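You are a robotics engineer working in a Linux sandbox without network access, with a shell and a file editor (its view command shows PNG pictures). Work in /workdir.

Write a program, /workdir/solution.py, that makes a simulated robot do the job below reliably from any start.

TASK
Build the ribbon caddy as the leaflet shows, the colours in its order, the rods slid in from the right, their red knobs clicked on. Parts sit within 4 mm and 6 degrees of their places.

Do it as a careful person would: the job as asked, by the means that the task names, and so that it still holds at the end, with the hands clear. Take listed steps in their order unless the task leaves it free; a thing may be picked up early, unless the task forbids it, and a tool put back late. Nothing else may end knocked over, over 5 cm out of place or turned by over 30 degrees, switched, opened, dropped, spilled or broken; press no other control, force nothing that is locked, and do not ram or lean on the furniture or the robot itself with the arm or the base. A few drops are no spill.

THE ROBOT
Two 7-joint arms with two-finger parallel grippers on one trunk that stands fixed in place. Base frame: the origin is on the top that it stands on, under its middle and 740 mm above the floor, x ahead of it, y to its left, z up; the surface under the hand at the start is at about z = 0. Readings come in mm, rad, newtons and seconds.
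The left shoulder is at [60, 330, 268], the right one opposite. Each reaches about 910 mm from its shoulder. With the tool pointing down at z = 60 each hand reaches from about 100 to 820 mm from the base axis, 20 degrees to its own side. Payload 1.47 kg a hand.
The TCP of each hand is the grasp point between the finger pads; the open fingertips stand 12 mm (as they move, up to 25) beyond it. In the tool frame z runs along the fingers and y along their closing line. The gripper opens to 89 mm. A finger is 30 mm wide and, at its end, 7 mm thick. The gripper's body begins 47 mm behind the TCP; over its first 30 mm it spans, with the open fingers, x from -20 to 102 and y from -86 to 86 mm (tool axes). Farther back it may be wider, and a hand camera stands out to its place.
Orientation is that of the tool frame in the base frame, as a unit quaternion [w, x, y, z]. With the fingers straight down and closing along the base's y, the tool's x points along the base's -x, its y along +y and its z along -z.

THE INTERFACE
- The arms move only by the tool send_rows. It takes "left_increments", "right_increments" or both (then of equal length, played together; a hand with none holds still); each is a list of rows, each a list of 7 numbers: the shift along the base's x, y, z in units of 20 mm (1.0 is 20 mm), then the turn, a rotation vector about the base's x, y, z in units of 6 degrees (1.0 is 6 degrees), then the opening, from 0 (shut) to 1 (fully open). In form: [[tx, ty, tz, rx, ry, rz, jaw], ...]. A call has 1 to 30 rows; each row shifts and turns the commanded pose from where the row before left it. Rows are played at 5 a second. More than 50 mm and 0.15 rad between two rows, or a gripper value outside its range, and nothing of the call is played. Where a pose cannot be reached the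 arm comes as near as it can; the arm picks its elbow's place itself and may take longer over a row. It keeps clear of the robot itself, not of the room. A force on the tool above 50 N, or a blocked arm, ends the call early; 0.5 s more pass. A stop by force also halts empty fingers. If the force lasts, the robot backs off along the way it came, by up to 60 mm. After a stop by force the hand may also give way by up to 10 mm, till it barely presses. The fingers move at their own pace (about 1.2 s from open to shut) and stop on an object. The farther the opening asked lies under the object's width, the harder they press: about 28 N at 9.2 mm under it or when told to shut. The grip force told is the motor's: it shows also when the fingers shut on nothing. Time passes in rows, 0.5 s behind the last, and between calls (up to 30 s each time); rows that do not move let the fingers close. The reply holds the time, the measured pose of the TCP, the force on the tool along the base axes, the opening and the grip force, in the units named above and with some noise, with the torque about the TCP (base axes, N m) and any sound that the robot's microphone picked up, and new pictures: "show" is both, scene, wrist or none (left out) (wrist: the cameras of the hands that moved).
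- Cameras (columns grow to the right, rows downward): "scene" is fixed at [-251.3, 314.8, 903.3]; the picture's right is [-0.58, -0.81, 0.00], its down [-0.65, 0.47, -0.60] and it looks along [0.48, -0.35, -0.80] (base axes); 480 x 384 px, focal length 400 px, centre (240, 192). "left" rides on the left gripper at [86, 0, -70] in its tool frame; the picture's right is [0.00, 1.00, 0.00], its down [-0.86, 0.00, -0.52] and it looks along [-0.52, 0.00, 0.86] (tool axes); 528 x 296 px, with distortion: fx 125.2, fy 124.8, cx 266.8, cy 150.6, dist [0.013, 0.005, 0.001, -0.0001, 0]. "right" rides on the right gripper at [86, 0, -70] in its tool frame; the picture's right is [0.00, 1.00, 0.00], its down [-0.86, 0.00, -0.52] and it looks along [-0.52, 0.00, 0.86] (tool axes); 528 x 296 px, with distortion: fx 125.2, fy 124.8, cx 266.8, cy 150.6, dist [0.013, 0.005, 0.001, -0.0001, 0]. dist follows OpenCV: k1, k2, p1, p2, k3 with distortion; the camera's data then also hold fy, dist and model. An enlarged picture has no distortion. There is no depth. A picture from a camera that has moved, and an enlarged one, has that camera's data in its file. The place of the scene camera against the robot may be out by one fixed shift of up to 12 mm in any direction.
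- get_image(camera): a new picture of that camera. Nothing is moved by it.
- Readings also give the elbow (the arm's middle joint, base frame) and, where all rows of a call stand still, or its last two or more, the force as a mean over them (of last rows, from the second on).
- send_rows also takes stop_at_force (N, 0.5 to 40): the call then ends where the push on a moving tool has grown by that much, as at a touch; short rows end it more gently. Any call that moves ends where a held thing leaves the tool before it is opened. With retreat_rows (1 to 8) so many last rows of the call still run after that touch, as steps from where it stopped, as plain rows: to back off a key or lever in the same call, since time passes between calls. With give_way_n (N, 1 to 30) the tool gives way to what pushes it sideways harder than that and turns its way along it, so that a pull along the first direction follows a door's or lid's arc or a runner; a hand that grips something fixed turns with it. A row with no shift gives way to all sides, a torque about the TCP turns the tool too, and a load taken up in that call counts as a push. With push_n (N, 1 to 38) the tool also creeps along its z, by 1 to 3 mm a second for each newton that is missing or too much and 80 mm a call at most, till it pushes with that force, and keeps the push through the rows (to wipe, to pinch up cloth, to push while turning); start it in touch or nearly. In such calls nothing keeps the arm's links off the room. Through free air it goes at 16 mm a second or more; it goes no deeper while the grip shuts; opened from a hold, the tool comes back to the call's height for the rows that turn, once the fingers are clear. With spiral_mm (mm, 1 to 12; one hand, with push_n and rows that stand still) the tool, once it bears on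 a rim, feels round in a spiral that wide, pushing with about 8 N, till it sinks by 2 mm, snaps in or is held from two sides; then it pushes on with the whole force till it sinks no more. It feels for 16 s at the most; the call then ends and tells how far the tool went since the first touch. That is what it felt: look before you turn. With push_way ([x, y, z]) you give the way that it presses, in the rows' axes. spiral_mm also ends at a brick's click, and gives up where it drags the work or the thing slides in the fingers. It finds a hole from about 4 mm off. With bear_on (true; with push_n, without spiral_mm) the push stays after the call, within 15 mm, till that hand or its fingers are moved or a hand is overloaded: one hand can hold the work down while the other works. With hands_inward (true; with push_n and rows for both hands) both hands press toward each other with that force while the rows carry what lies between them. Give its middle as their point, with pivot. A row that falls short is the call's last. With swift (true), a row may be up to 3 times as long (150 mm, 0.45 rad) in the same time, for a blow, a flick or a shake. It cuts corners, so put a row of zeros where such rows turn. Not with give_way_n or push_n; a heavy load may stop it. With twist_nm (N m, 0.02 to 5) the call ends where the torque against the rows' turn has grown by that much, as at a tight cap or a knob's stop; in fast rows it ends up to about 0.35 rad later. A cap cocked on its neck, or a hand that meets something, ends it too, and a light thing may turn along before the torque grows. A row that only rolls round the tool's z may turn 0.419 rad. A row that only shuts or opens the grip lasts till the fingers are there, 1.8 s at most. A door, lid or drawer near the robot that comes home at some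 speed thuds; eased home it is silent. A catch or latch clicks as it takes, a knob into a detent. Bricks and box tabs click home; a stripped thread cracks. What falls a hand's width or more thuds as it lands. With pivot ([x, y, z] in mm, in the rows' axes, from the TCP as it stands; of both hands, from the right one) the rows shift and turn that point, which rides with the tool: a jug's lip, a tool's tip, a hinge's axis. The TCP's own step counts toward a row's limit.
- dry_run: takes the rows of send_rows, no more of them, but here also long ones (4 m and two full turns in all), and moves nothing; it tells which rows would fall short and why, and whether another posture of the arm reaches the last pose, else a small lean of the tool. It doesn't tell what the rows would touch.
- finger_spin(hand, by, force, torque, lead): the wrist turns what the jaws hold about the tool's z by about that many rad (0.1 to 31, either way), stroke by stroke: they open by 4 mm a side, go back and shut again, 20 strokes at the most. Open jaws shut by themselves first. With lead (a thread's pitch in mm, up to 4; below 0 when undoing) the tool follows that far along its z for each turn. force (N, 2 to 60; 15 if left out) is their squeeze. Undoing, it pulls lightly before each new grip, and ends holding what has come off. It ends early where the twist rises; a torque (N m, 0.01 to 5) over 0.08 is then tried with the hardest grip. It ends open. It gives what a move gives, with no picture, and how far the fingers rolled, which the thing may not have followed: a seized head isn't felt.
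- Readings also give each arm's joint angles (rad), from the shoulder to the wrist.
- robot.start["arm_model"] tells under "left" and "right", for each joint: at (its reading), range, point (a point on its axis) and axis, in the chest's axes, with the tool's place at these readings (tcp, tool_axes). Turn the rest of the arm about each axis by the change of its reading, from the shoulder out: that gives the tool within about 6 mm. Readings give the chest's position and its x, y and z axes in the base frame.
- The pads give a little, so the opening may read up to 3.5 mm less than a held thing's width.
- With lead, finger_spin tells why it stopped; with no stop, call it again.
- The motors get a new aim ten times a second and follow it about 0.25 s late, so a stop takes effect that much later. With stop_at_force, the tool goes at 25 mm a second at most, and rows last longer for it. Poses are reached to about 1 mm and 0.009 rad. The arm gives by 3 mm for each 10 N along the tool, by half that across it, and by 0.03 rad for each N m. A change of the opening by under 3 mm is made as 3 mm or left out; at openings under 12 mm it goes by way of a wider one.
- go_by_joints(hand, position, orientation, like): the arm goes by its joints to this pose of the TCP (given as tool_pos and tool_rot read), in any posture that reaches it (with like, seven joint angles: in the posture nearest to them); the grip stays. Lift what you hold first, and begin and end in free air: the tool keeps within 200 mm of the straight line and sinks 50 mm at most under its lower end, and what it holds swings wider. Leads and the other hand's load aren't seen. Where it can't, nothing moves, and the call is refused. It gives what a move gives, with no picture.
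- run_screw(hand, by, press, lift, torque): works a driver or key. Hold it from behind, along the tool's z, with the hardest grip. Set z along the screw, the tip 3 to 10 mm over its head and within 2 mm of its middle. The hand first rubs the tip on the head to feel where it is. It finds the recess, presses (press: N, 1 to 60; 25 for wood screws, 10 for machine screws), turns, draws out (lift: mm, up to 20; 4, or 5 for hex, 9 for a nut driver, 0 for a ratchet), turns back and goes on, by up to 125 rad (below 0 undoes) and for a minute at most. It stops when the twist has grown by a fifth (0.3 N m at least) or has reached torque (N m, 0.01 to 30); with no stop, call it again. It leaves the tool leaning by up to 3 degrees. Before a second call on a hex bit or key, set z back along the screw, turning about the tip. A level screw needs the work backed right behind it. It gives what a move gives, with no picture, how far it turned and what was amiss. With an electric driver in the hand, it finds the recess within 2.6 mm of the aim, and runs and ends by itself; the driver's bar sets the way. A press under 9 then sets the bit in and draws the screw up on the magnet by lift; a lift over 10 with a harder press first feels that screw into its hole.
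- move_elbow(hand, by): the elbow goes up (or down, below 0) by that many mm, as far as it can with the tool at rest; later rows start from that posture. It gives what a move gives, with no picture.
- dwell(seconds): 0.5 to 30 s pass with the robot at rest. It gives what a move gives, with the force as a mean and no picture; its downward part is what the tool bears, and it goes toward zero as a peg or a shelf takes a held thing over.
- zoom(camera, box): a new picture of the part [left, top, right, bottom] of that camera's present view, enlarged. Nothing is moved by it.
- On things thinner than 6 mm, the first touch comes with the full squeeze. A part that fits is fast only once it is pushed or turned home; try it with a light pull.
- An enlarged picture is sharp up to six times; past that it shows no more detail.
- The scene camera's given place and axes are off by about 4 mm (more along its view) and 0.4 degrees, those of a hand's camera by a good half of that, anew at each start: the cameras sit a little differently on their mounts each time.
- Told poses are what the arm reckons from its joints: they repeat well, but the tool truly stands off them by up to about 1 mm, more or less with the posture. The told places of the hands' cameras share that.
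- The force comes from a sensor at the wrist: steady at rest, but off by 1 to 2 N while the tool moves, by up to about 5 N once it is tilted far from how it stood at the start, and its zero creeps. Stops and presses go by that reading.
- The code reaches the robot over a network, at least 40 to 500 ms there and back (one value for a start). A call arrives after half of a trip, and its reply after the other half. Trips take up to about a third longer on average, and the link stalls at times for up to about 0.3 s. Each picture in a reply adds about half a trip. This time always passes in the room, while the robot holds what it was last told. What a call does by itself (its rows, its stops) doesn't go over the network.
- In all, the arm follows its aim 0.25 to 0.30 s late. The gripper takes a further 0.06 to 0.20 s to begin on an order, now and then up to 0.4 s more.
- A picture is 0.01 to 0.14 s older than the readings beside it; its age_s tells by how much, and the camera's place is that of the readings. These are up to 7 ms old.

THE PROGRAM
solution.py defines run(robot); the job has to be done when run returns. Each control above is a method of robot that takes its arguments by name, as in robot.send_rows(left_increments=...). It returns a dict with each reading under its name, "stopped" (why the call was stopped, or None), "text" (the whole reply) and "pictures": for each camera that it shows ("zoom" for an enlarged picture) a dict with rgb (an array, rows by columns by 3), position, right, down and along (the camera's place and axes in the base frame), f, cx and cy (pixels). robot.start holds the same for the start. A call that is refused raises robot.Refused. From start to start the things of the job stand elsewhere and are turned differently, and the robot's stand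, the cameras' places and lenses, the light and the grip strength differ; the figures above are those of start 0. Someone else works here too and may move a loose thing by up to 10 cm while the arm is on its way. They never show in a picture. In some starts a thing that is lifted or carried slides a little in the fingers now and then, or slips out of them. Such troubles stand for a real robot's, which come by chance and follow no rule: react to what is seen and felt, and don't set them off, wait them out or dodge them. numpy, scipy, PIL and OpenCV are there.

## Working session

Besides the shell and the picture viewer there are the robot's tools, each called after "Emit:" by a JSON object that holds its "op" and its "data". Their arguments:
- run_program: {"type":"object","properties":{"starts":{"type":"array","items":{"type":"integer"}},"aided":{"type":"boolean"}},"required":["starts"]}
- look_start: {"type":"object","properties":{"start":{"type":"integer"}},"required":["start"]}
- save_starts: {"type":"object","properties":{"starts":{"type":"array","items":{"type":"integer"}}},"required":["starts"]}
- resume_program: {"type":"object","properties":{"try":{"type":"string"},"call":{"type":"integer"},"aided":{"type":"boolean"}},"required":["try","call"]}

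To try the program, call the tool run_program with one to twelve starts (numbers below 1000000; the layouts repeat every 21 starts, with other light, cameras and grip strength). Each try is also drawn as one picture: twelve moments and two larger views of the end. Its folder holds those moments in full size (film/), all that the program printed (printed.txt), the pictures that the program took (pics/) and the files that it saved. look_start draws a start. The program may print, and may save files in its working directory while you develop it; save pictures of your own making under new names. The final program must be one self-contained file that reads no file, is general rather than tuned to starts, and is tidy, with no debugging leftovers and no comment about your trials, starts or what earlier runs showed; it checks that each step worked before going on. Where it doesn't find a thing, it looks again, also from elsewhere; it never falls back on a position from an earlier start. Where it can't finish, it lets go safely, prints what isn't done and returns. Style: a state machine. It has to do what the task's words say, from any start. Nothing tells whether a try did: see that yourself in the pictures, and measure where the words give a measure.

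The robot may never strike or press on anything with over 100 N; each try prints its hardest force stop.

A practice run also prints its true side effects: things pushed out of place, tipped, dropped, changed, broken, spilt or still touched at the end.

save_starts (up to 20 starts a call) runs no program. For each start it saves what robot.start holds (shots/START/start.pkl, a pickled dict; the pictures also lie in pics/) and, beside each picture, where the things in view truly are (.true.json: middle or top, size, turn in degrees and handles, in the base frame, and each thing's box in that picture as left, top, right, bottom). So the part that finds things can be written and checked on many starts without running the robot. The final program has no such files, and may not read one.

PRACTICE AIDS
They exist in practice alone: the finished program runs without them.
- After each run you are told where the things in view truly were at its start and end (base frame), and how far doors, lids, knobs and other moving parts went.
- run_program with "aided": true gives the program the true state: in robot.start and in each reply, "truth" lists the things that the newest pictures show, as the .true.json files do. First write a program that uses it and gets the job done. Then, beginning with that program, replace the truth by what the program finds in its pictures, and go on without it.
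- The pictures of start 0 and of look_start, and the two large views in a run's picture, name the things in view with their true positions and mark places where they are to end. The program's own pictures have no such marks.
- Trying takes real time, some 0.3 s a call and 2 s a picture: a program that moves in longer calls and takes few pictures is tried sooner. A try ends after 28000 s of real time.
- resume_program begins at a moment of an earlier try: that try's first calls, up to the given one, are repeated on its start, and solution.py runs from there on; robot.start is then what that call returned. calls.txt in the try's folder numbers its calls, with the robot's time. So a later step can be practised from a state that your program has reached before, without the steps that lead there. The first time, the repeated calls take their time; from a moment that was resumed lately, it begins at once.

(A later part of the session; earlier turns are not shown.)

```bash
cd /workdir && cat src/40_view.py src/45_find.py src/60_parts.py
```

```text
# ---------------------------------------------------------------------------
# Pictures: colours, outlines and the fitting of poses
# ---------------------------------------------------------------------------

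# A colour is told by its tint (log red over blue, log green over the two), once the camera's cast is taken
# out, and by its log brightness over the table's.
TABLE_TINT = np.array([-0.1, 0.0])
# name: hue (the tint's direction), (least, most) strength of the tint, tolerance across it, (least, most) brightness
COLOURS = {
    "table": (180, (0.01, 0.22), 0.06, (-1.0, 0.8)),
    "cream": (6, (0.01, 0.25), 0.06, (-1.2, 1.0)),
    "beech": (7, (0.27, 0.62), 0.05, (-0.7, 1.0)),
    "oak": (1, (0.38, 1.20), 0.10, (-1.6, 0.8)),
    "walnut": (-4, (0.15, 0.72), 0.07, (-2.2, -0.25)),
    "label": (-29, (0.35, 1.70), 0.16, (-2.4, 0.6)),
    "red": (-29, (0.62, 1.90), 0.17, (-1.8, 0.8)),
    "orange": (2, (0.92, 2.10), 0.16, (-1.2, 0.9)),
    "yellow": (19, (0.70, 2.30), 0.17, (-1.4, 0.9)),
    "green": (94, (0.28, 1.10), 0.22, (-1.8, 0.6)),
    "teal": (154, (0.40, 1.80), 0.20, (-1.8, 0.6)),
    "blue": (189, (0.42, 1.50), 0.16, (-2.0, 0.6)),
    "purple": (251, (0.28, 1.00), 0.18, (-2.0, 0.6)),
    "pink": (-44, (0.22, 0.72), 0.11, (-1.2, 0.9)),
    "white": (6, (0.01, 0.28), 0.08, (-0.9, 1.0)),
    "black": (0, (0.00, 0.34), 0.10, (-4.0, -0.8)),
}


def tints(rgb):
    level = np.log(np.asarray(rgb, np.float32) + 6)
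    red, green, blue = np.moveaxis(level, -1, 0)
    return np.stack([red - blue, green - (red + blue) / 2, level.max(-1)], -1)


def table_tint(rgb):
    """The tint and brightness of the table, which is the bluest of the pale things in a picture."""
    values = tints(cv2.blur(rgb, (3, 3))[::3, ::3]).reshape(-1, 3)
    pale = (np.abs(values[:, 0]) < 0.6) & (np.abs(values[:, 1]) < 0.15) & (values[:, 2] > np.log(60))
    values = values[pale] if pale.sum() > 50 else values
    least, most = np.percentile(values[:, 0], [8, 40])
    return np.median(values[(values[:, 0] >= least) & (values[:, 0] <= most)], axis=0)


def within(value, least, most, softness):
    return np.clip(0.5 + np.minimum(value - least, most - value) / softness, 0, 1)


def camera_pose(picture):
    pose = shift(picture["position"])
    axes = np.c_[picture["right"], picture["down"], picture["along"]]
    pose[:3, :3] = Rotation.from_matrix(axes).as_matrix()
    return pose


class Offset:
    """How a camera truly stands off its told pose, with the doubt about that along and about its axes."""

    MOUNT, POSTURE = (1.5, 1.5, 2.0, 0.2, 0.2, 0.2), (1.0, 1.0, 1.0, 0.1, 0.1, 0.1)

    def __init__(self, spread):
        self.pose, self.doubt = np.eye(4), np.diag(np.square(spread))


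class View:
    """An enlarged picture from a hand's camera, with the grippers as they stood."""

    def __init__(self, picture, arm, offset=None):
        self.arm, self.rgb = arm, np.ascontiguousarray(picture["rgb"])
        self.smooth = cv2.GaussianBlur(self.rgb.astype(np.float32), (0, 0), 0.7)
        self.focal, self.centre = picture["f"], np.array([picture["cx"], picture["cy"]]) - 0.5
        self.told_camera = camera_pose(picture)
        self.offset = offset or Offset(Offset.POSTURE)
        self.brightness = table_tint(self.rgb)[2]
        self.grippers = [arm.gripper(), arm.other.gripper()]

    @property
    def camera(self):
        return self.told_camera @ self.arm.mount.pose @ self.offset.pose

    def project(self, points):
        """Pixels and depths of points; those behind the camera land far outside the picture."""
        local = apply(inverse(self.camera), points)
        depth = np.maximum(local[..., 2], 1e-3)
        return self.focal * local[..., :2] / depth[..., None] + self.centre, depth

    def rays(self, pixels):
        return np.c_[(pixels - self.centre) / self.focal, np.ones(len(pixels))] @ self.camera[:3, :3].T

    def shows(self, pixels, border=0):
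        return ((pixels >= border) & (pixels <= np.array(self.rgb.shape[1::-1]) - 1 - border)).all(-1)

    def sample(self, pixels):
        """The colours at a two-dimensional array of pixels."""
        pixels = np.clip(pixels, -10, 2000).astype(np.float32)
        return cv2.remap(self.smooth, pixels, None, cv2.INTER_LINEAR, borderMode=cv2.BORDER_REPLICATE)

    def likeness(self, rgb, colour):
        """From 0 to 1: how well these values of the picture agree with the colour."""
        hue, (least, most), across, (darkest, brightest) = COLOURS[colour]
        values = tints(rgb)
        seen = values[..., :2] - (self.arm.table_tint - TABLE_TINT)
        way = turn(Z, hue)[:2, 0]
        return (within(seen @ way, least, most, 0.03 + 0.12 * most)
                * within(seen @ (-way[1], way[0]), -across, across, 0.6 * across)
                * within(values[..., 2] - self.brightness, darkest, brightest, 0.25))

    def unhidden(self, points, things):
        """Which points no gripper and none of the things hides."""
        free = np.ones(len(points), bool)
        for thing in self.grippers + list(things):
            free &= thing.hit(place(self.camera), points) > 0.995
        return free

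    def open_pixels(self, things):
        """1 where the picture shows the room and 0 where it shows a gripper or one of the things."""
        height, width = self.rgb.shape[:2]
        pixels = np.mgrid[2:height:4, 2:width:4][::-1].transpose(1, 2, 0)
        free = self.unhidden(place(self.camera) + 1000 * self.rays(pixels.reshape(-1, 2)), things)
        return cv2.resize(free.reshape(pixels.shape[:2]).astype(np.float32), (width, height))

    def surface(self, thing, others):
        """How well the picture agrees with the thing's colour, at a spread of the spots where the thing should show."""
        eye, points = place(self.camera), apply(thing.pose, thing.shape.inner)
        points = eye + np.minimum(thing.hit(eye, points), 1)[:, None] * (points - eye)
        pixels = self.project(points)[0]
        pixels = pixels[self.shows(pixels) & self.unhidden(points, [other for other in others if other is not thing])]
        return self.likeness(self.sample(pixels[None])[0], thing.colour) if len(pixels) else np.zeros(0)

    def outline(self, thing, others):
        """Points of the thing's outline that should show here, with their pixels, outward normals and mm a pixel."""
        shape, eye = thing.shape, place(self.camera)
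        sight = shape.points - apply(inverse(thing.pose), eye)
        rim = ((shape.first_faces * sight).sum(1) < 0) != ((shape.second_faces * sight).sum(1) < 0)
        outward = unit(np.cross(shape.tangents[rim], sight[rim]))
        outward *= np.sign((outward * (shape.first_faces + shape.second_faces)[rim]).sum(1))[:, None]
        points, outward = apply(thing.pose, shape.points[rim]), outward @ thing.pose[:3, :3].T
        pixels, depth = self.project(points)
        along = unit(self.project(points + shape.tangents[rim] @ thing.pose[:3, :3].T)[0] - pixels)
        normals = along[:, ::-1] * (1, -1)
        normals *= np.sign((normals * (self.project(points + outward)[0] - pixels)).sum(1))[:, None]
        keep = self.shows(pixels, 4) & np.isinf(thing.hit(eye, points + 0.3 * outward))
        keep &= np.isinf(thing.hit(eye, points + 1.5 * outward))
        for side in (-1.0, 1.0):
            keep[keep] = self.unhidden((points + side * outward)[keep], others)
        return points[keep], pixels[keep], normals[keep], depth[keep] / self.focal

    def edges(self, pixels, normals, reach, colour):
        """How far out along each normal the colour ends, within reach, in pixels; NaN where it does not."""
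        span = int(min(reach.max(), 60)) + 5
        steps = np.arange(-span, span + 0.1, 0.5)
        lines = pixels[:, None] + steps[None, :, None] * normals[:, None]
        along = (normals[:, ::-1] * (1, -1))[:, None]
        profile = np.mean([self.sample(lines + k * along) for k in (-1.5, 0, 1.5)], axis=0)
        like = ndimage.uniform_filter1d(self.likeness(profile, colour), 3, axis=1)
        slope = np.linalg.norm(ndimage.gaussian_filter1d(profile, 1.5, axis=1, order=1), axis=2)
        before, after = np.roll(slope, 1, 1), np.roll(slope, -1, 1)
        score = np.roll(like, 5, 1) * (1.25 - np.roll(like, -5, 1)) * np.sqrt(np.maximum(slope - 0.5, 0))
        score *= (slope >= before) & (slope > after) & (np.abs(steps) <= np.minimum(reach, span - 4)[:, None])
        best = (np.arange(len(pixels)), (score * (1 - 0.5 * (steps / reach[:, None]) ** 2)).argmax(1))
        fine = 0.25 * (after - before)[best] / np.maximum((2 * slope - before - after)[best], 1e-6)
        return np.where(score[best] > 0.25, steps[best[1]] + fine, np.nan)


class Match:
    """A thing's outline in one view, each point paired with the plane of sight through the edge found for it."""

    def __init__(self, view, thing, others, reach):
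        self.view, self.thing = view, thing
        points, pixels, normals, scale = view.outline(thing, [other for other in others if other is not thing])
        self.expected = len(points)
        out = view.edges(pixels, normals, np.maximum(reach / scale, 2.0), thing.colour) if len(points) else scale
        found = np.isfinite(out)
        pixels, normals = (pixels + out[:, None] * normals)[found], normals[found]
        planes = unit(np.cross(view.rays(pixels), view.rays(pixels + normals[:, ::-1] * (1, -1))))
        self.points = apply(inverse(thing.pose), points[found])
        self.planes = planes @ view.camera[:3, :3]
        self.noise = 0.1 + 0.5 * scale[found]

    def misses(self):
        """The points and the planes' normals in the base frame, and how far each point is off its plane."""
        points, planes = apply(self.thing.pose, self.points), self.planes @ self.view.camera[:3, :3].T
        return points, planes, ((points - place(self.view.camera)) * planes).sum(1)


def twist_pose(twist):
    return shift(twist[:3]) @ spin(np.radians(twist[3:]))


def twist_slopes(frame, points, planes):
    """How the misses grow with shifts along and turns about the axes of a frame."""
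    axes = frame[:3, :3]
    return np.c_[planes @ axes, np.radians(np.cross(points - place(frame), planes) @ axes)]


def fit(doubts, views, others=(), reach=6.0, offsets=()):
    """Move things till their outlines lie on the edges in the views.

    doubts holds for each thing the covariance of its pose, along and about its own axes through its middle. The
    given offsets of cameras are corrected as well. Gives for each thing the share of its outline that was found
    where it now stands.
    """
    unknowns = [*doubts, *offsets]
    columns = {one: slice(6 * k, 6 * k + 6) for k, one in enumerate(unknowns)}
    total = np.zeros(6 * len(unknowns))
    doubt = block_diag(*doubts.values(), *(offset.doubt for offset in offsets))
    stiffness = np.linalg.inv(doubt + 1e-8 * np.eye(len(total)))
    reaches = [reach] + [reach * 0.55 ** k for k in range(8) if reach * 0.55 ** k > 1.5] + [1.5]
    for width in reaches:
        matches = [Match(view, thing, others, width) for view in views for thing in doubts]
        for softness in (0.5 * width, 0.25 * width, 0.1 * width, 0.0):
            normal, pull = stiffness.copy(), stiffness @ total
            for match in matches:
                points, planes, miss = match.misses()
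                slopes = np.zeros((len(miss), len(total)))
                frame = match.thing.pose @ shift(match.thing.shape.middle)
                slopes[:, columns[match.thing]] = twist_slopes(frame, points, planes)
                for offset in (match.view.offset, match.view.arm.mount):
                    if offset in columns:
                        slopes[:, columns[offset]] = -twist_slopes(match.view.camera, points, planes)
                weight = 1 / (1 + (miss / (match.noise + softness)) ** 2) / (2 * match.noise) ** 2
                normal += slopes.T @ (weight[:, None] * slopes)
                pull += slopes.T @ (weight * miss)
            step = -np.linalg.solve(normal, pull)
            total += step
            for thing in doubts:
                middle = thing.shape.middle
                thing.pose = thing.pose @ shift(middle) @ twist_pose(step[columns[thing]]) @ shift(-middle)
            for offset in offsets:
                offset.pose = offset.pose @ twist_pose(step[columns[offset]])
    return {thing: sum((np.abs(m.misses()[2]) < 0.4 + 2 * m.noise).sum() for m in matches if m.thing is thing)
            / max(sum(m.expected for m in matches if m.thing is thing), 20) for thing in doubts}


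def fill(thing, views, others):
    """The share of the thing's visible surface that has its colour."""
    values = np.concatenate([view.surface(thing, others) for view in views])
    return float(values.sum() / max(len(values), 10))


# ---------------------------------------------------------------------------
# Finding things on the table
# ---------------------------------------------------------------------------

def plane_doubt(normal, within_plane, across, tilt):
    """The doubt, along and about a thing's axes, if it can only slide and turn in the plane with this normal."""
    along = np.outer(normal, normal)
    flat = np.eye(3) - along
    return block_diag(within_plane ** 2 * flat + across ** 2 * along, tilt ** 2 * flat + within_plane ** 2 * along)


def level_doubt(thing, within_plane=6.0, across=0.5, tilt=0.0):
    return plane_doubt(thing.pose[2, :3], within_plane, across, tilt)


class Chart:
    """A map of part of the table as from above, merged from several views."""

    CELL = 2.0

    def __init__(self, views, low, high, screens=()):
        """The screens are things that hide the table and are left out of the map."""
        self.views = views
        self.grid = np.mgrid[low[0]:high[0]:self.CELL, low[1]:high[1]:self.CELL, 0:1][..., 0].transpose(1, 2, 0)
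        self.open = [view.open_pixels(screens) for view in views]
        self.allowed = np.ones(self.grid.shape[:2], bool)

    def layer(self, colour, height):
        """How much each cell looks like the colour in all the views, were it at this height."""
        points = self.grid + height * Z
        total, weights = np.zeros(points.shape[:2]), np.full(points.shape[:2], 1e-4)
        for view, open_pixels in zip(self.views, self.open):
            pixels = np.clip(view.project(points)[0], -10, 2000).astype(np.float32)
            weight = cv2.remap(open_pixels, pixels, None, cv2.INTER_NEAREST)
            weight = weight * unit(points - place(view.camera))[..., 2] ** 4
            like = view.likeness(view.smooth, colour).astype(np.float32)
            total += weight * cv2.remap(like, pixels, None, cv2.INTER_LINEAR, borderMode=cv2.BORDER_REPLICATE)
            weights += weight
        return (total / weights).astype(np.float32) ** 2

    def spots(self, shape, colour, stance, height, count):
        """The poses, best first, where a slice through the shape in this stance best matches the colour."""
        layer = self.layer(colour, height)
        centred = shift(-apply(stance, shape.middle) * (1, 1, 0)) @ stance
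        half = int(shape.radius / self.CELL) + 8
        cells = np.mgrid[-half:half + 1, -half:half + 1, 0:1][..., 0].transpose(1, 2, 0) * self.CELL + height * Z
        inside = shape.holds(apply(inverse(centred), cells))
        away = ndimage.distance_transform_edt(~inside) * self.CELL
        ring = (away > 3) & (away < 13)
        stencil = (inside / inside.sum() - 0.7 * ring / ring.sum()).astype(np.float32)
        best, best_yaw = np.zeros_like(layer), np.zeros_like(layer)
        for yaw in np.arange(0, 180, np.clip(300 / shape.radius, 2.5, 15)):
            turned = cv2.warpAffine(stencil, cv2.getRotationMatrix2D((half, half), yaw, 1), stencil.shape)
            score = cv2.filter2D(layer, -1, turned, borderType=cv2.BORDER_CONSTANT)
            best_yaw[score > best] = yaw
            best = np.maximum(best, score)
        best *= self.allowed
        spots = []
        yaws = (0, 180) if shape.radius > 50 else (0, 40, -40, 90, 180)
        while len(spots) < len(yaws) * count and best.max() > 0.15:
            cell = np.unravel_index(best.argmax(), best.shape)
            level = flat_pose(*self.grid[cell][:2], best_yaw[cell])
            spots += [level @ turn(Z, yaw) @ centred for yaw in yaws]
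            extent = np.abs(cells[inside][:, :2]).max(0) + 8
            best[(np.abs(apply(inverse(level), self.grid)[..., :2]) < extent).all(-1)] = 0
        return spots

    def nearest_views(self, point):
        showing = [view for view in self.views if view.shows(view.project(point)[0])]
        return sorted(showing, key=lambda view: np.linalg.norm(place(view.camera) - point))[:3]

    def merit(self, thing, others, reach):
        """Fit the thing on its level, and tell from 0 to 1 how well the pictures bear it out."""
        views = self.nearest_views(thing.middle())
        if not views:
            return 0.0
        return fit({thing: level_doubt(thing)}, views, others, reach)[thing] * fill(thing, views, others)

    def find(self, shape, colour, stances, count, others=()):
        """Up to count poses of things of this shape and colour, each with its merit, best first."""
        found = []
        for stance, height in stances:
            for pose in self.spots(shape, colour, stance, height, count + 2):
                thing = Thing(colour, shape, colour, pose)
                found.append((self.merit(thing, others, 8), thing))
        distinct = []
        for merit, thing in sorted(found, key=lambda entry: -entry[0]):
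            inner = apply(thing.pose, shape.inner)
            rivals = [*others, *(other for _, other in distinct)]
            if all(other.shape.holds(apply(inverse(other.pose), inner)).mean() < 0.15 for other in rivals):
                distinct.append((merit, thing))
        return [(merit, thing.pose) for merit, thing in distinct[:count]]


# ---------------------------------------------------------------------------
# The parts, how they are gripped and where the leaflet puts them
# ---------------------------------------------------------------------------

class Grip:
    """A way to hold a part: the tool's pose in the part's frame, and the openings that go with it."""

    def __init__(self, point, yaw, lean, depth, width, room, penalty=0.0):
        """The fingertips go depth beyond the point; before and after, the fingers stand room wider than the part."""
        self.pose = tool_down(*point, yaw) @ turn(Y, lean) @ shift(0, 0, depth - fingertip(width - 2))
        self.width, self.opening, self.penalty = width, width + room, penalty


def corner_depth(reach, lean):
    """How deep a leaning finger goes if its lower corner is to get this far down."""
    return (reach - 15 * abs(np.sin(np.radians(lean)))) / np.cos(np.radians(lean))


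def end_grip(face, way, lean, flip, below):
    """A grip on a round end that is led along x, either way: the fingers stay behind the face and go below the axis."""
    sine, cosine = np.sin(np.radians(lean)), np.cos(np.radians(lean))
    point = (face - way * (2.5 + 15 * cosine), 0, 15 * sine - below)
    return Grip(point, 180 * flip, lean * way * (-1 if flip else 1), 0, 24, 14)


class Kind:
    """What the parts of one sort have in common."""

    def __init__(self, name, shape, grips, turns, stance, holder=None, way=-Z, run=0.0):
        """The turns leave a part looking the same. It waits in its stance, which comes with the height at which it
        is best told from above, perhaps in a holder. It goes into its seat along way, over the length of run."""
        self.name, self.shape, self.grips, self.turns = name, shape, grips, turns
        self.stance, self.holder, self.way, self.run = stance, holder, way, run


LEANS = (0, 15, -15, 30, -30, 45, -45)
HALF_TURNS = [np.eye(4), turn(Z, 180)]
ROLLS = [turn(X, angle) for angle in range(0, 360, 15)]

BASES = Kind("base", BASE, [Grip((0, row, 34), yaw, 0, 8.5, 53, 9) for row in (-ROW, ROW) for yaw in (0, 180)],
             [np.eye(4)], (np.eye(4), 22))
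PANELS = Kind("end panel", PANEL, [Grip((0, 0, 52), 90, lean, corner_depth(18, lean), 12, 16) for lean in LEANS],
              HALF_TURNS, (shift(0, 0, 6), 68), PANEL_RACK, run=24)
REELS = Kind("reel", REEL, [Grip((0, 0, 0), 0, lean, corner_depth(13, lean), 54, 10) for lean in LEANS]
             + [Grip((0, 0, 0), 90, 0, 0, 22, 8, 30)],
             [half @ roll for half in HALF_TURNS for roll in ROLLS], (shift(0, 0, 31), 46), TRAY, run=30)
RODS = Kind("rod", ROD, [end_grip(0, -1, lean, flip, 13) for lean in (0, 15) for flip in (0, 1)],
            ROLLS, (shift(0, 0, 17), 17), ROD_RACK, way=-X, run=262)
KNOBS = Kind("knob", KNOB, [end_grip(0, 1, lean, flip, 30 * np.sin(np.radians(lean)) + below)
                            for lean, below in ((30, 4), (45, 0), (60, -4), (90, -15)) for flip in (0, 1)],
             ROLLS, (turn(Y, 90), 13), way=X, run=30)
BARS = Kind("slotted bar", BAR, [Grip((x, 0, 24), 0, lean, corner_depth(9 + abs(lean) / 5, lean), 10, 14)
                                 for x in (-19, 19) for lean in LEANS], HALF_TURNS, (np.eye(4), 20), run=45)


class Part(Thing):
    """A part of the caddy; its pose is None while it is not known where it is."""

    def __init__(self, kind, colour, pose=None):
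        super().__init__(f"{colour} {kind.name}" if kind is REELS else kind.name, kind.shape, colour, pose)
        self.kind, self.in_hand, self.grip = kind, None, None
        self.holder = Thing("holder", kind.holder)


class Spot:
    """A place to put a part down on the table."""

    def __init__(self, pose):
        self.pose, self.way, self.run = pose, -Z, 15.0


class Seat:
    """A place in the caddy, and the part that has been put there."""

    def __init__(self, name, kind, colour, base, point):
        self.name, self.kind, self.colour, self.base, self.point = name, kind, colour, base, point
        self.run, self.part = kind.run, None

    @property
    def pose(self):
        return self.base.pose @ shift(self.point)

    @property
    def way(self):
        return self.base.pose[:3, :3] @ self.kind.way


def leaflet_seats(base):
    """The seats in the order of the leaflet's steps, seen from the side of the base with the red label."""
    rows = (("back", 1, ("blue", "purple", "pink", "white", "black")),
            ("front", -1, ("red", "orange", "yellow", "green", "teal")))
    seats = [Seat(f"{end} panel", PANELS, "cream", base, (x, 0, 12)) for end, x in (("left", -109), ("right", 109))]
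    seats += [Seat(f"{colour} reel", REELS, colour, base, (38 * k - 76, side * ROW, 51.5))
              for _, side, colours in rows for k, colour in enumerate(colours)]
    seats += [Seat(f"{row} rod", RODS, "beech", base, (115, side * ROW, 53)) for row, side, _ in rows]
    seats += [Seat(f"{row} knob", KNOBS, "red", base, (-115, side * ROW, 52.6)) for row, side, _ in rows]
    return seats + [Seat(f"{row} bar", BARS, "walnut", base, (0, side * 80, 28)) for row, side, _ in rows]
```

```bash
cd /workdir && cat src/65_eyes.py src/70_plan.py
```

```text
# ---------------------------------------------------------------------------
# Looking: the survey of the table, the search for parts and close measurements
# ---------------------------------------------------------------------------

def around(azimuths, ranges):
    """Places for a camera relative to what it looks at, each with a cost: azimuths come with theirs."""
    return [(cost + (out + up) / 10, apply(turn(Z, azimuth), (out, 0, up)))
            for azimuth, cost in azimuths for out, up in ranges]


class Eyes:
    """Takes the hands' cameras to where they see best, and tells from their pictures where the parts are."""

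    SURE, DOUBTFUL = 0.55, 0.15

    def __init__(self, room):
        self.room, self.views = room, []
        self.low, self.high = np.array([-70.0, -860]), np.array([720.0, 860])
        upright = turn(Y, -90)
        self.screens = [Thing("post", POST, pose=upright)]
        self.screens += [Thing("column", COLUMN, pose=shift(*arm.kinematics.shoulder[:2]) @ upright)
                         for arm in room.arms]

    def in_sight(self):
        """What may hide a part."""
        return self.screens + [thing for thing in self.room.known() if thing.colour]

    def chart(self, views, point=None, size=0.0):
        if point is None:
            return Chart(views, self.low, self.high, self.screens)
        return Chart(views, np.maximum(point[:2] - size, self.low), np.minimum(point[:2] + size, self.high),
                     self.screens)

    def go_and_see(self, point, places, arms=None, then=()):
        """Take a free hand to the cheapest of the places from which it sees the point; gives that arm.

        It keeps clear of the postures in then, which the other arm is about to take.
        """
        room, options = self.room, []
        for arm in arms or [arm for arm in room.arms if not arm.load]:
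            blinds = self.screens + [arm.other.gripper()]
            for cost, offset in places:
                if any(blind.hit(point + offset, point[None])[0] < 0.85 for blind in blinds):
                    continue
                for yaw in range(0, 360, 30):
                    tool = tool_down(*(point + offset), heading(offset) + yaw) @ shift(-place(arm.told_mount))
                    pixel = arm.pixels(point, tool)[0] / arm.picture_size
                    to_fingers = unit(-offset) @ unit(place(tool) - point - offset)
                    if np.abs(pixel - 0.5).max() < 0.36 and pixel[1] < 0.55:
                        options.append((cost + 150 * max(to_fingers - 0.6, 0) + distance(tool, arm.pose) / 40
                                        + angle_between(tool, arm.pose) / 40, arm, tool))
        for _, arm, tool in sorted(options, key=lambda option: option[0]):
            joints = next(arm.kinematics.postures(tool), None) if room.gap(moved_balls(
                tool, hand_balls(arm.width))) > room.TRAVEL_GAP else None
            others = [arm.other.joints, *then] if arms or arm.other.load else [arm.other.parked]
            if joints is None or min(room.own_slack(arm, joints),
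                                     *(room.mutual_slack(arm, joints, other) for other in others)) < 5:
                continue
            if not (arms or arm.other.load) or room.route(arm, joints):
                room.travel(arm, joints)
                arm.rest()
                return arm
        raise Setback("no hand can get to a place to look from")

    def survey(self):
        """Picture the whole table from above, each hand its own side."""
        room, self.views = self.room, []
        for arm in room.arms:
            for x, y in ((360, 690), (230, 570), (400, 440), (290, 310), (190, 170), (400, 130), (240, 20)):
                out = arm.outward
                postures = room.reach(arm, [tool_down(x, out * (y - 86), 370, out * 90)])
                if postures and not arm.load:
                    room.travel(arm, postures[0])
                    arm.rest()
                    self.views.append(arm.look([(x, out * (y + 125), 0), (x, out * (y - 350), 0)], 1.0))
            inner = [table_tint(view.rgb)[:2] for view in self.views
                     if view.arm is arm and abs(view.camera[1, 3]) < 450]
            arm.table_tint = np.median(inner, axis=0) if inner else arm.table_tint

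    def find_furniture(self):
        """Find the table's ends and the leaflet, to keep both the search and the hands off them."""
        chart = self.chart(self.views)
        ys = chart.grid[0, :, 1][(chart.layer("table", 0) > 0.4).mean(0) > 0.25]
        if not len(ys):
            raise Setback("the table was not recognised")
        self.low[1], self.high[1] = ys.min(), ys.max()
        self.room.things += [Thing("beyond the table", BEYOND_TABLE, pose=shift(0, y))
                             for y in (ys.min() - 470, ys.max() + 430)]
        paper = (chart.layer("cream", 8) > 0.4) & (chart.grid[..., 0] > 420)
        paper &= (chart.grid[..., 1] > ys.min() + 100) & (chart.grid[..., 1] < ys.max() - 100)
        labels, count = ndimage.label(ndimage.binary_closing(ndimage.binary_opening(paper, iterations=2), iterations=4))
        if count:
            cells = chart.grid[labels == 1 + np.bincount(labels.ravel())[1:].argmax()]
            front = cells[cells[:, 0] < cells[:, 0].min() + 50]
            pose = shift(front[:, 0].min(), (front[:, 1].min() + front[:, 1].max()) / 2)
            self.screens.append(Thing("leaflet", LEAFLET, pose=pose))
            self.room.things.append(self.screens[-1])

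    def calibrate(self, base):
        """Learn how the cameras sit on their mounts, by turning each above the base."""
        room, views = self.room, []
        for arm in room.arms[::-1]:
            azimuth = heading(base.middle() - arm.kinematics.shoulder)
            for yaw in (135, 45, -45, -135):
                postures = room.reach(arm, [tool_down(*base.middle()[:2], 230, azimuth + arm.outward * yaw)])
                if postures:
                    room.travel(arm, postures[0])
                    arm.rest()
                    views.append(arm.look(base.corners(), 1.08))
        mounts = [arm.mount for arm in room.arms]
        if fit({base: level_doubt(base, across=0)}, views, self.in_sight(), 8, mounts)[base] < 0.8:
            for mount in mounts:
                mount.pose = np.eye(4)
            raise Lost(base, "was not where it had been seen")

    def read_label(self, base):
        """Make the base's front the long side that bears the red label."""
        for half in sorted(HALF_TURNS, key=lambda half: (base.pose @ half)[0, 1]):
            pose = base.pose @ half
            front = heading(-pose[:3, 1])
            places = around([(front + off, abs(off)) for off in range(-60, 61, 20)], ((150, 200), (90, 200), (200, 260)))
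            try:
                arm = self.go_and_see(apply(pose, (0, -95, 14)), places)
            except Setback:
                continue
            label = apply(pose, block(np.linspace(-20, 20, 15), (-95,), np.linspace(10.5, 17.5, 5)))
            view = arm.look(label, 2.0)
            if view.likeness(view.sample(view.project(label)[0][None]), "label").mean() > 0.3:
                base.pose = pose
                return
        raise Lost(base, "shows no label")

    def close_views(self, point):
        """Two pictures of the surroundings of a point, from above and from opposite sides."""
        views, azimuths = [], [(azimuth, 0) for azimuth in range(0, 360, 45)]
        for _ in range(2):
            arm = self.go_and_see(point, around(azimuths, ((50, 240), (120, 260), (200, 300))))
            views.append(arm.look(point + block((-120, 120), (-120, 120), (0,)), 1.0))
            seen_from = heading(place(views[0].camera) - point)
            azimuths = [(seen_from + 180 + off, abs(off) / 4) for off in range(-120, 121, 30)]
        return views

    def find(self, part, stances, chart=None):
        """Find the part in the survey, looking more closely at doubtful places; tells whether it was found."""
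        part.pose = None
        found = (chart or self.chart(self.views)).find(part.shape, part.colour, stances, 2, self.in_sight())
        for merit, pose in found:
            if self.DOUBTFUL < merit < self.SURE:
                point = apply(pose, part.shape.middle)
                closer = self.chart(self.close_views(point), point, part.shape.radius + 60)
                merit, pose = (closer.find(part.shape, part.colour, stances, 1, self.in_sight()) or [(0, None)])[0]
            if merit >= self.SURE:
                part.pose = pose
                return True
        return False

    def confirm(self, part, view, reach):
        """Fit a part that should be resting in view."""
        others = self.in_sight()
        share = fit({part: level_doubt(part, reach)}, [view], others, reach)[part]
        if share < 0.55 or fill(part, [view], others) < 0.4:
            raise Lost(part, "is not where it had been seen")

    def measure(self, part, base, doubt, views, reach=5.0):
        """Fit the part and the base in the same pictures, so that the errors of the arms drop out."""
        offsets = list({view.offset for view in views} - {views[0].offset})
        base.pose = flat_pose(*place(base.pose)[:2], heading(base.pose[:3, 0]))
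        doubts = {base: level_doubt(base, 2.0, 0.7, 0.15), part: doubt}
        return fit(doubts, views, self.in_sight(), reach, offsets)


# ---------------------------------------------------------------------------
# Planning: which hand takes a part, by which grip, and where it can be put
# ---------------------------------------------------------------------------

CARRY_HEIGHT = 108.0


def hover_over(tool, rise):
    """Where the open fingers come from and go back to: higher by rise, in the plane of their pads."""
    closing = tool[:3, 1]
    way = Z - closing * closing[2] - 0.5 * tool[:3, 2]
    return shift(way * rise / way[2]) @ tool


class Plan:
    """One hand's move of one part: the grip, as turned at either end, and the postures on the way in there."""

    def __init__(self, part, goal, arm, grip, turns, postures):
        self.part, self.goal, self.arm, self.grip = part, goal, arm, grip
        self.first_turn, self.last_turn = turns
        self.pick_postures, self.put_postures = postures

    def grasp(self):
        return self.part.pose @ self.first_turn @ self.grip.pose

    def hover(self):
        return hover_over(self.grasp(), CARRY_HEIGHT - self.part.lowest())

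    def tool(self, back):
        """The tool's pose that has the held part this far short of its goal."""
        return shift(-back * self.goal.way) @ self.goal.pose @ self.last_turn @ inverse(self.part.in_hand)


class Planner:
    MOST_SLANT = 66.0

    def __init__(self, room):
        self.room = room

    def pick_postures(self, arm, part, grip, tool):
        poses = [between(hover_over(tool, CARRY_HEIGHT - part.lowest()), tool, share) for share in (0, 0.5, 0.8, 1)]
        fits = all(self.room.hand_fits(pose, grip.opening, [part]) for pose in poses[::-1])
        return self.room.reach(arm, poses) if fits else None

    def put_postures(self, arm, part, grip, tool, goal):
        entry = shift(-goal.run * goal.way) @ tool
        lowest = apply(shift(-goal.run * goal.way) @ goal.pose, part.shape.corners)[:, 2].min()
        poses = [shift(0, 0, CARRY_HEIGHT + 8 - lowest) @ entry]
        poses += [between(entry, tool, share) for share in np.linspace(0, 1, 2 + int(goal.run / 70))]
        fits = all(self.room.hand_fits(pose, grip.width + 5, [part], part.kind is BARS) for pose in poses[::-1])
        return self.room.reach(arm, poses) if fits else None

    @staticmethod
    def strain(joints):
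        """A cost for postures that are near a limit or hold the elbow out."""
        return 10 * abs(joints[2]) + 30 * max(abs(joints[6]) - 2.4, 0) + 60 * max(joints[3] - 2.9, 0)

    def plan(self, part, goal, arms=None):
        """The easiest plan that takes the part to the goal in one grip, or None."""
        turns, options = part.kind.turns, []
        for grip in part.kind.grips:
            firsts, lasts = ([(slant(pose @ one @ grip.pose), k) for k, one in enumerate(turns)
                              if slant(pose @ one @ grip.pose) < self.MOST_SLANT] for pose in (part.pose, goal.pose))
            for arm in arms or self.room.arms:
                stretch = sum(abs(np.linalg.norm((place(pose) - arm.kinematics.shoulder)[:2]) - 380) / 20
                              for pose in (part.pose, goal.pose))
                options += [(stretch + grip.penalty + first_slant + 1.2 * last_slant, arm, grip, first, last)
                            for first_slant, first in firsts for last_slant, last in lasts]

        @functools.cache
        def pick(arm, grip, k):
            return self.pick_postures(arm, part, grip, part.pose @ turns[k] @ grip.pose)

        @functools.cache
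        def put(arm, grip, k):
            return self.put_postures(arm, part, grip, goal.pose @ turns[k] @ grip.pose, goal)

        best, least = None, np.inf
        for cost, arm, grip, first, last in sorted(options, key=lambda option: option[0]):
            if cost < least and put(arm, grip, last) and pick(arm, grip, first):
                postures = pick(arm, grip, first), put(arm, grip, last)
                start, end = postures[0][-1], postures[1][-1]
                cost += self.strain(start) + self.strain(end) + 2 * abs(start[6] - end[6])
                if cost < least:
                    best, least = Plan(part, goal, arm, grip, (turns[first], turns[last]), postures), cost
        return best

    def free_spots(self, part, poses, gap):
        """Those of the poses at which the part would stand clear of all else, each with the room around it."""
        for pose in poses:
            balls = moved_balls(pose, part.shape.balls)
            room = self.room.gap(balls, [part], table=False)
            if room > gap:
                yield pose, room

    def base_spots(self, base):
        """Where to build, best first: the label towards the robot, within easy reach of both hands."""
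        def cost(pose, room):
            x, y, _ = place(pose)
            return (abs(x - 345) / 3 + abs(y - 20) / 8 + abs(wrap(heading(pose[:3, 1])))
                    + 2 * max(35 - room, 0) + 35 * (pose is not base.pose))

        poses = [flat_pose(x, y, yaw) for x in range(230, 410, 15) for y in range(-220, 241, 15)
                 for yaw in (-105, -90, -75)]
        poses += [base.pose] if abs(heading(base.pose[:3, 1])) < 20 else []
        return [pose for pose, _ in sorted(self.free_spots(base, poses, 6), key=lambda spot: cost(*spot))]

    def relay(self, part, seat, arms):
        """A plan that puts the part down where one grip can take it on to its seat, or None."""
        stance = part.kind.stance[0]
        stance = shift(0, 0, -apply(stance, part.shape.corners)[:, 2].min()) @ stance
        poses = [flat_pose(x, y, yaw) @ stance for x in range(150, 480, 30) for y in range(-400, 401, 30)
                 for yaw in (0, 90)]
        handy = np.mean([arm.kinematics.shoulder for arm in arms], axis=0) * (0, 0.4, 0) + (380, 0, 0)
        spots = sorted(self.free_spots(part, poses, 30),
                       key=lambda spot: np.linalg.norm(place(spot[0]) - handy) - 3 * min(spot[1], 70))
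        present = part.pose
        for pose, _ in spots[:40]:
            part.pose = pose
            onward = self.plan(part, seat, arms)
            part.pose = present
            plan = onward and self.plan(part, Spot(pose))
            if plan:
                return plan
        return None
```

```bash
cd /workdir && cat src/80_job.py dev/trace.py
```

```text
# ---------------------------------------------------------------------------
# The job, as a state machine
# ---------------------------------------------------------------------------

class State(enum.Enum):
    """Each state is carried out by the method of Job with its name, which gives the next state."""

    SURVEY = enum.auto()
    CALIBRATE = enum.auto()
    FIND_PARTS = enum.auto()
    CHOOSE = enum.auto()
    APPROACH = enum.auto()
    GRASP = enum.auto()
    CARRY = enum.auto()
    ALIGN = enum.auto()
    LOWER = enum.auto()
    SLIDE_ROD = enum.auto()
    CLICK_KNOB = enum.auto()
    SLOT_BAR = enum.auto()
    RELEASE = enum.auto()
    VERIFY = enum.auto()
    RECOVER = enum.auto()
    FINISH = enum.auto()
    DONE = enum.auto()


class Job:
    def __init__(self, robot):
        self.room = Room(robot)
        self.eyes, self.planner = Eyes(self.room), Planner(self.room)
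        self.base = Part(BASES, "oak")
        self.seats = leaflet_seats(self.base)
        self.parts = [Part(seat.kind, seat.colour) for seat in self.seats]
        self.room.things += [self.base, *self.parts, *(part.holder for part in self.parts if part.kind.holder)]
        self.base_is_set = False
        self.plan = self.setback = None

    def step(self, state):
        try:
            return getattr(self, state.name.lower())()
        except Setback as setback:
            print(f"{state.name}: {setback}")
            self.setback = setback
            return State.DONE if state is State.FINISH else State.RECOVER

    def loose_parts(self):
        return [part for part in self.parts if all(seat.part is not part for seat in self.seats)]

    def follow_base(self):
        for seat in self.seats:
            if seat.part:
                seat.part.pose = seat.pose

    def survey(self):
        self.eyes.survey()
        self.eyes.find_furniture()
        if not self.eyes.find(self.base, [BASES.stance]):
            raise Lost(self.base, "was not found")
        return State.CALIBRATE

    def calibrate(self):
        self.eyes.calibrate(self.base)
        return State.FIND_PARTS

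    def find_parts(self):
        chart = self.eyes.chart(self.eyes.views)
        for part in sorted(self.parts, key=lambda part: (part.colour == "black", part.kind is KNOBS)):
            if self.eyes.find(part, [part.kind.stance], chart):
                part.holder.pose = part.pose
        self.eyes.read_label(self.base)
        return State.CHOOSE

    def choose(self):
        planner = self.planner
        if not self.base_is_set:
            for pose in planner.base_spots(self.base)[:30]:
                self.base_is_set = pose is self.base.pose
                if self.base_is_set:
                    return State.CHOOSE
                self.plan = planner.plan(self.base, Spot(pose))
                if self.plan:
                    return State.APPROACH
            raise Setback("the base cannot be turned to face the robot")
        seat = next((seat for seat in self.seats if not seat.part), None)
        if seat is None:
            return State.FINISH
        parts = [part for part in self.loose_parts() if (part.kind, part.colour) == (seat.kind, seat.colour)]
        known = sorted((part for part in parts if part.pose is not None), key=lambda part: distance(part.pose, seat.pose))
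        if not known:
            raise Lost(parts[0], "has not been found")
        arms = [self.room.left] if seat.kind is KNOBS else self.room.arms
        plans = (make(part, seat, arms) for make in (planner.plan, planner.relay) for part in known)
        self.plan = next(filter(None, plans), None)
        if not self.plan:
            raise Setback(f"no grip takes the {seat.name} to its seat")
        return State.APPROACH

    def approach(self):
        plan, arm, part = self.plan, self.plan.arm, self.plan.part
        self.room.travel(arm, plan.pick_postures[0], plan.pick_postures)
        arm.set_opening(plan.grip.opening)
        self.eyes.confirm(part, arm.look(part.corners(), 1.3), 7)
        arm.move(between(plan.hover(), plan.grasp(), 0.5))
        self.eyes.confirm(part, arm.look(part.corners(), 1.2), 3)
        return State.GRASP

    def grasp(self):
        plan, arm, part = self.plan, self.plan.arm, self.plan.part
        hover, grasp = plan.hover(), plan.grasp()
        if arm.feel(grasp, 8, 25) > 2.5:
            raise Lost(part, "could not be reached by the fingers")
        arm.set_opening(0)
        if abs(arm.width - plan.grip.width + 1) > 3:
            raise Lost(part, "was not gripped")
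        part.in_hand, part.grip, arm.load = inverse(arm.pose) @ part.pose @ plan.first_turn, plan.grip, part
        arm.move(shift(0, 0, 25) @ arm.pose, 40)
        arm.move(hover)
        return State.CARRY

    def carry(self):
        plan = self.plan
        self.room.travel(plan.arm, plan.put_postures[0], plan.put_postures)
        return State.ALIGN

    def align(self):
        plan, arm, part, base = self.plan, self.plan.arm, self.plan.part, self.base
        arm.move(plan.tool(plan.goal.run))
        if isinstance(plan.goal, Spot):
            return State.LOWER
        both = np.vstack([part.corners(), base.corners()])
        focus = apply(part.pose, (-235, 0, 0)) if part.kind is RODS else part.middle()
        detail = focus + block((-30, 30), (-30, 30), (-30, 30))
        views = [arm.look(both, 1.05)]
        if part.kind in (REELS, KNOBS):
            views.append(arm.look(detail, 1.0, views[-1].offset))
        if part.kind is not REELS:
            closing = heading(arm.pose[:3, 1])
            azimuths = [(closing + off, abs(abs(wrap(off, 180)) - 20)) for off in range(0, 360, 20)]
            self.eyes.go_and_see(focus, around(azimuths, ((170, 140), (150, 190), (230, 180), (300, 240))), [arm.other],
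                                 plan.put_postures)
            views.append(arm.other.look(both, 1.05))
            if part.kind in (RODS, KNOBS):
                views.append(arm.other.look(detail, 1.0, views[-1].offset))
        shares = self.eyes.measure(part, base, plane_doubt(part.in_hand[1, :3], 4.0, 0.5, 0.5), views)
        part.in_hand = inverse(arm.pose) @ part.pose
        self.follow_base()
        arm.settle(plan.tool(plan.goal.run - 8))
        return {RODS: State.SLIDE_ROD, KNOBS: State.CLICK_KNOB, BARS: State.SLOT_BAR}.get(part.kind, State.LOWER)

    def lower(self):
        plan = self.plan
        short = plan.arm.feel(plan.tool(-3), 11 if plan.part is self.base else 5, 12) - 3
        if short > 2:
            raise Setback(f"the {plan.part.name} stopped {short:.0f} mm short")
        return State.RELEASE

    def slide_rod(self):
        plan = self.plan
        short = plan.arm.feel(plan.tool(-2), 6, 25) - 2
        if short > 2:
            raise Setback(f"the {plan.part.name} stopped {short:.0f} mm short")
        return State.RELEASE

    def click_knob(self):
        plan, arm, room = self.plan, self.plan.arm, self.room
        backer = arm.other
        behind = plan.goal.pose @ shift(230 + 20 + 13, 0, 6)
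        for yaw in (90, -90):
            poses = [behind @ tool_down(x, 0, z, yaw) for x, z in ((10, 90), (10, 0), (-4, 0))]
            postures = room.reach(backer, poses)
            if postures:
                break
        room.travel(backer, postures[0])
        backer.set_opening(0)
        backer.feel(poses[1], 6, 25)
        backer.feel(poses[2], 3, 8)
        arm.feel(plan.tool(-6), 4, 8)
        arm.feel(plan.tool(-20), 30, 5)
        arm.rest(1)
        arm.feel(plan.tool(6), 3, 3)
        backer.move(poses[1])
        backer.move(poses[0])
        return State.RELEASE

    def slot_bar(self):
        plan = self.plan
        plan.arm.feel(plan.tool(-3), 5, 12)
        return State.RELEASE

    def release(self):
        plan, arm, part = self.plan, self.plan.arm, self.plan.part
        arm.load, part.pose = None, plan.goal.pose
        arm.set_opening(plan.grip.width + 5)
        arm.move(hover_over(arm.pose, CARRY_HEIGHT - part.lowest()))
        return State.VERIFY

    def verify(self):
        plan, arm, part, base = self.plan, self.plan.arm, self.plan.part, self.base
        if isinstance(plan.goal, Spot):
            self.eyes.confirm(part, arm.look(part.corners(), 1.3), 7)
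            self.base_is_set = True
            return State.CHOOSE
        views = [arm.look(base.corners(), 1.05)]
        views.append(arm.look(part.corners(), 1.2, views[0].offset))
        self.eyes.measure(part, base, level_doubt(part, 2.0, 2.0, 2.0), views)
        plan.goal.part = part
        self.follow_base()
        return State.CHOOSE

    def recover(self):
        return State.DONE

    def finish(self):
        for arm in self.room.arms:
            self.room.park(arm)
        return State.DONE


def run(robot):
    job, state = Job(robot), State.SURVEY
    while state is not State.DONE:
        state = job.step(state)
import pickle,time,os,sys,traceback,io
np.set_printoptions(precision=2,suppress=True,linewidth=200)
CFG=eval(open('/workdir/dev/cfg.txt').read())
LOG=open('log.txt','w',buffering=1);N=[0];CALLS=[0];LAST={}
def log(*a): print(*a,file=LOG)
def tw(T): return np.r_[T[:3,3],np.degrees(rotvec_between(np.eye(4),T))]
def dbg(view,things,others,name):
    k=2;im=cv2.resize(view.rgb[...,::-1],None,fx=k,fy=k,interpolation=cv2.INTER_CUBIC)
    for t in things:
        P,px,n,sc=view.outline(t,[o for o in others if o is not t])
        if not len(P): continue
        out=view.edges(px,n,np.maximum(2/sc,2),t.colour)
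        for p,o,s in zip(px,out,sc):
            c=(255,0,255) if np.isnan(o) else (0,255,0) if abs(o*s)<0.3+0.5*s else (0,0,255)
            cv2.circle(im,tuple(np.round(((p+.5)*k-.5)*16).astype(int)),18,c,-1,cv2.LINE_AA,4)
    N[0]+=1;cv2.imwrite('d%03d.jpg'%N[0],im)
    pickle.dump(dict(rgb=view.rgb,camera=view.camera,f=view.focal,c=view.centre,things=[(t.name,t.colour,t.pose) for t in things]),open('d%03d.pkl'%N[0],'wb'))
    return N[0]
class Spy:
    def __init__(s,r): s.r=r;s.start=r.start;s.Refused=r.Refused
    def __getattr__(s,n):
        def f(**k):
            try: r=getattr(s.r,n)(**k)
            except s.Refused as e:
                CALLS[0]+=1;log('   REFUSED',n,e);raise
            CALLS[0]+=1
            if r.get('truth'): LAST['truth']=r['truth']
            if 'time_s' in r: LAST['t']=r['time_s']
            odd=[l for l in r['text'].split('\n') if l and not l.startswith(('time_s','left_','right_','chest','left joints','right joints','every row','stopped in row'))] if n!='zoom' else []
            st=r['stopped'] if r['stopped'] and 'as much as was asked' not in r['stopped'] else ''
            if odd or st: log('   TEXT',CALLS[0],n,st,odd)
            return r
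        return f
def wrapm(cls,name,after):
    old=getattr(cls,name)
    def f(self,*a,**k):
        g=after(self,*a,**k);next(g)
        try: r=old(self,*a,**k)
        except Exception as e:
            try: g.send(e)
            except StopIteration: pass
            raise
        try: g.send(r)
        except StopIteration: pass
        return r
    setattr(cls,name,f)
def t_feel(a,target,force,*x,**k):
    r=yield
    log('   feel',a.side,force,'N short',r if isinstance(r,Exception) else round(r,1),'off',tw(inverse(target)@a.pose),'F',a.force,'w',a.width)
wrapm(Arm,'feel',t_feel)
_fit=fit
def fit(doubts,views,*a,**k):
    r=_fit(doubts,views,*a,**k);LAST['fit']=r;return r
def t_confirm(e,part,view,*x,**k):
    old=part.pose;r=yield
    log('   confirm',part.name,'%.2f fill %.2f'%(LAST['fit'].get(part,-1),fill(part,[view],e.in_sight())),tw(inverse(old)@part.pose),'d',dbg(view,[part],e.in_sight(),''))
wrapm(Eyes,'confirm',t_confirm)
def t_measure(e,part,base,doubt,views,*x,**k):
    op,ob=part.pose,base.pose;r=yield
    r=LAST['fit']
    log('   measure base %.2f'%r.get(base,-1),tw(inverse(ob)@base.pose),'part %.2f fill %.2f'%(r.get(part,-1),fill(part,views,e.in_sight())),tw(inverse(op)@part.pose),'rel',place(inverse(base.pose)@part.pose),'d',[dbg(v,[base,part],e.in_sight(),'') for v in views])
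wrapm(Eyes,'measure',t_measure)
def t_cfind(c,shape,colour,*x,**k):
    r=yield
    if not isinstance(r,Exception): log('   find',colour,len(c.views),' | '.join('%.2f %s'%(m,apply(p,shape.middle).round()) for m,p in r))
wrapm(Chart,'find',t_cfind)
G=globals()
class P(pickle.Pickler):
    def persistent_id(s,o):
        if isinstance(o,Spy): return 'robot'
        if isinstance(o,(Kind,Shape)) or (isinstance(o,type) and G.get(o.__name__) is o and o is not Rotation):
            for k,v in G.items():
                if v is o: return k
        if isinstance(o,Grip):
            for k,v in G.items():
                if isinstance(v,Kind) and o in v.grips: return '%s.grips[%d]'%(k,v.grips.index(o))
        if isinstance(o,State): return 'State.'+o.name
def restore(f,robot):
    class U(pickle.Unpickler):
        def persistent_load(s,p): return robot if p=='robot' else eval(p,G)
    return U(open(f,'rb')).load()
def run(robot):
    robot=Spy(robot)
    if robot.start['time_s']>1:
        job,state,CALLS[0]=restore(CFG['resume'],robot)
        for a in job.room.arms: a._read(robot.start)
    else:
        job,state=Job(robot),State.SURVEY
        if CFG.get('seats'): job.seats=[job.seats[i] for i in CFG['seats']]
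    if 'hook' in G: hook(job,robot)
    while state is not State.DONE:
        if state.name in CFG.get('dump',('CHOOSE','FIND_PARTS','RECOVER','CLICK_KNOB','SLIDE_ROD','SLOT_BAR','ALIGN')):
            v=job.eyes.views
            if state.name not in('FIND_PARTS','RECOVER'): job.eyes.views=[]
            try: P(open('s%04d_%s.pkl'%(CALLS[0],state.name),'wb')).dump((job,state,CALLS[0]))
            except Exception as e: log('nodump',e)
            job.eyes.views=v
        if state.name==CFG.get('stop'): break
        t0=time.process_time();log('[%d %.0fs] %s'%(CALLS[0],LAST.get('t',0),state.name));sb=job.setback
        new=job.step(state)
        if job.setback is not sb: log('  !!',state.name,job.setback)
        if time.process_time()-t0>5: log('   cpu %.0f'%(time.process_time()-t0))
        p=job.plan
        if state is State.CHOOSE and new is State.APPROACH:
            log('  PLAN',p.part.name,p.part.middle().round(),'->',getattr(p.goal,'name','spot'),place(p.goal.pose).round(),p.arm.side,'grip',p.part.kind.grips.index(p.grip),'slant %.0f/%.0f'%(slant(p.grasp()),slant(p.goal.pose@p.last_turn@p.grip.pose)),p.pick_postures[-1],p.put_postures[-1])
        if state is State.VERIFY and LAST.get('truth') and p.part.pose is not None:
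            t=min(LAST['truth'],key=lambda t:np.linalg.norm(t['centre']-p.part.middle()));log('   truth',t['name'],t['centre']-p.part.middle(),t['yaw'],t['tilt'])
        if state is State.FIND_PARTS and not os.path.exists('layout.pkl'): pickle.dump(((job.eyes.low[1]+job.eyes.high[1])/2,[(t.kind.name,t.colour,t.pose) for t in [job.base]+job.parts]),open('layout.pkl','wb'))
        state=new
    log('END',CALLS[0],LAST.get('t'),'missing',[s.name for s in job.seats if not s.part])
```

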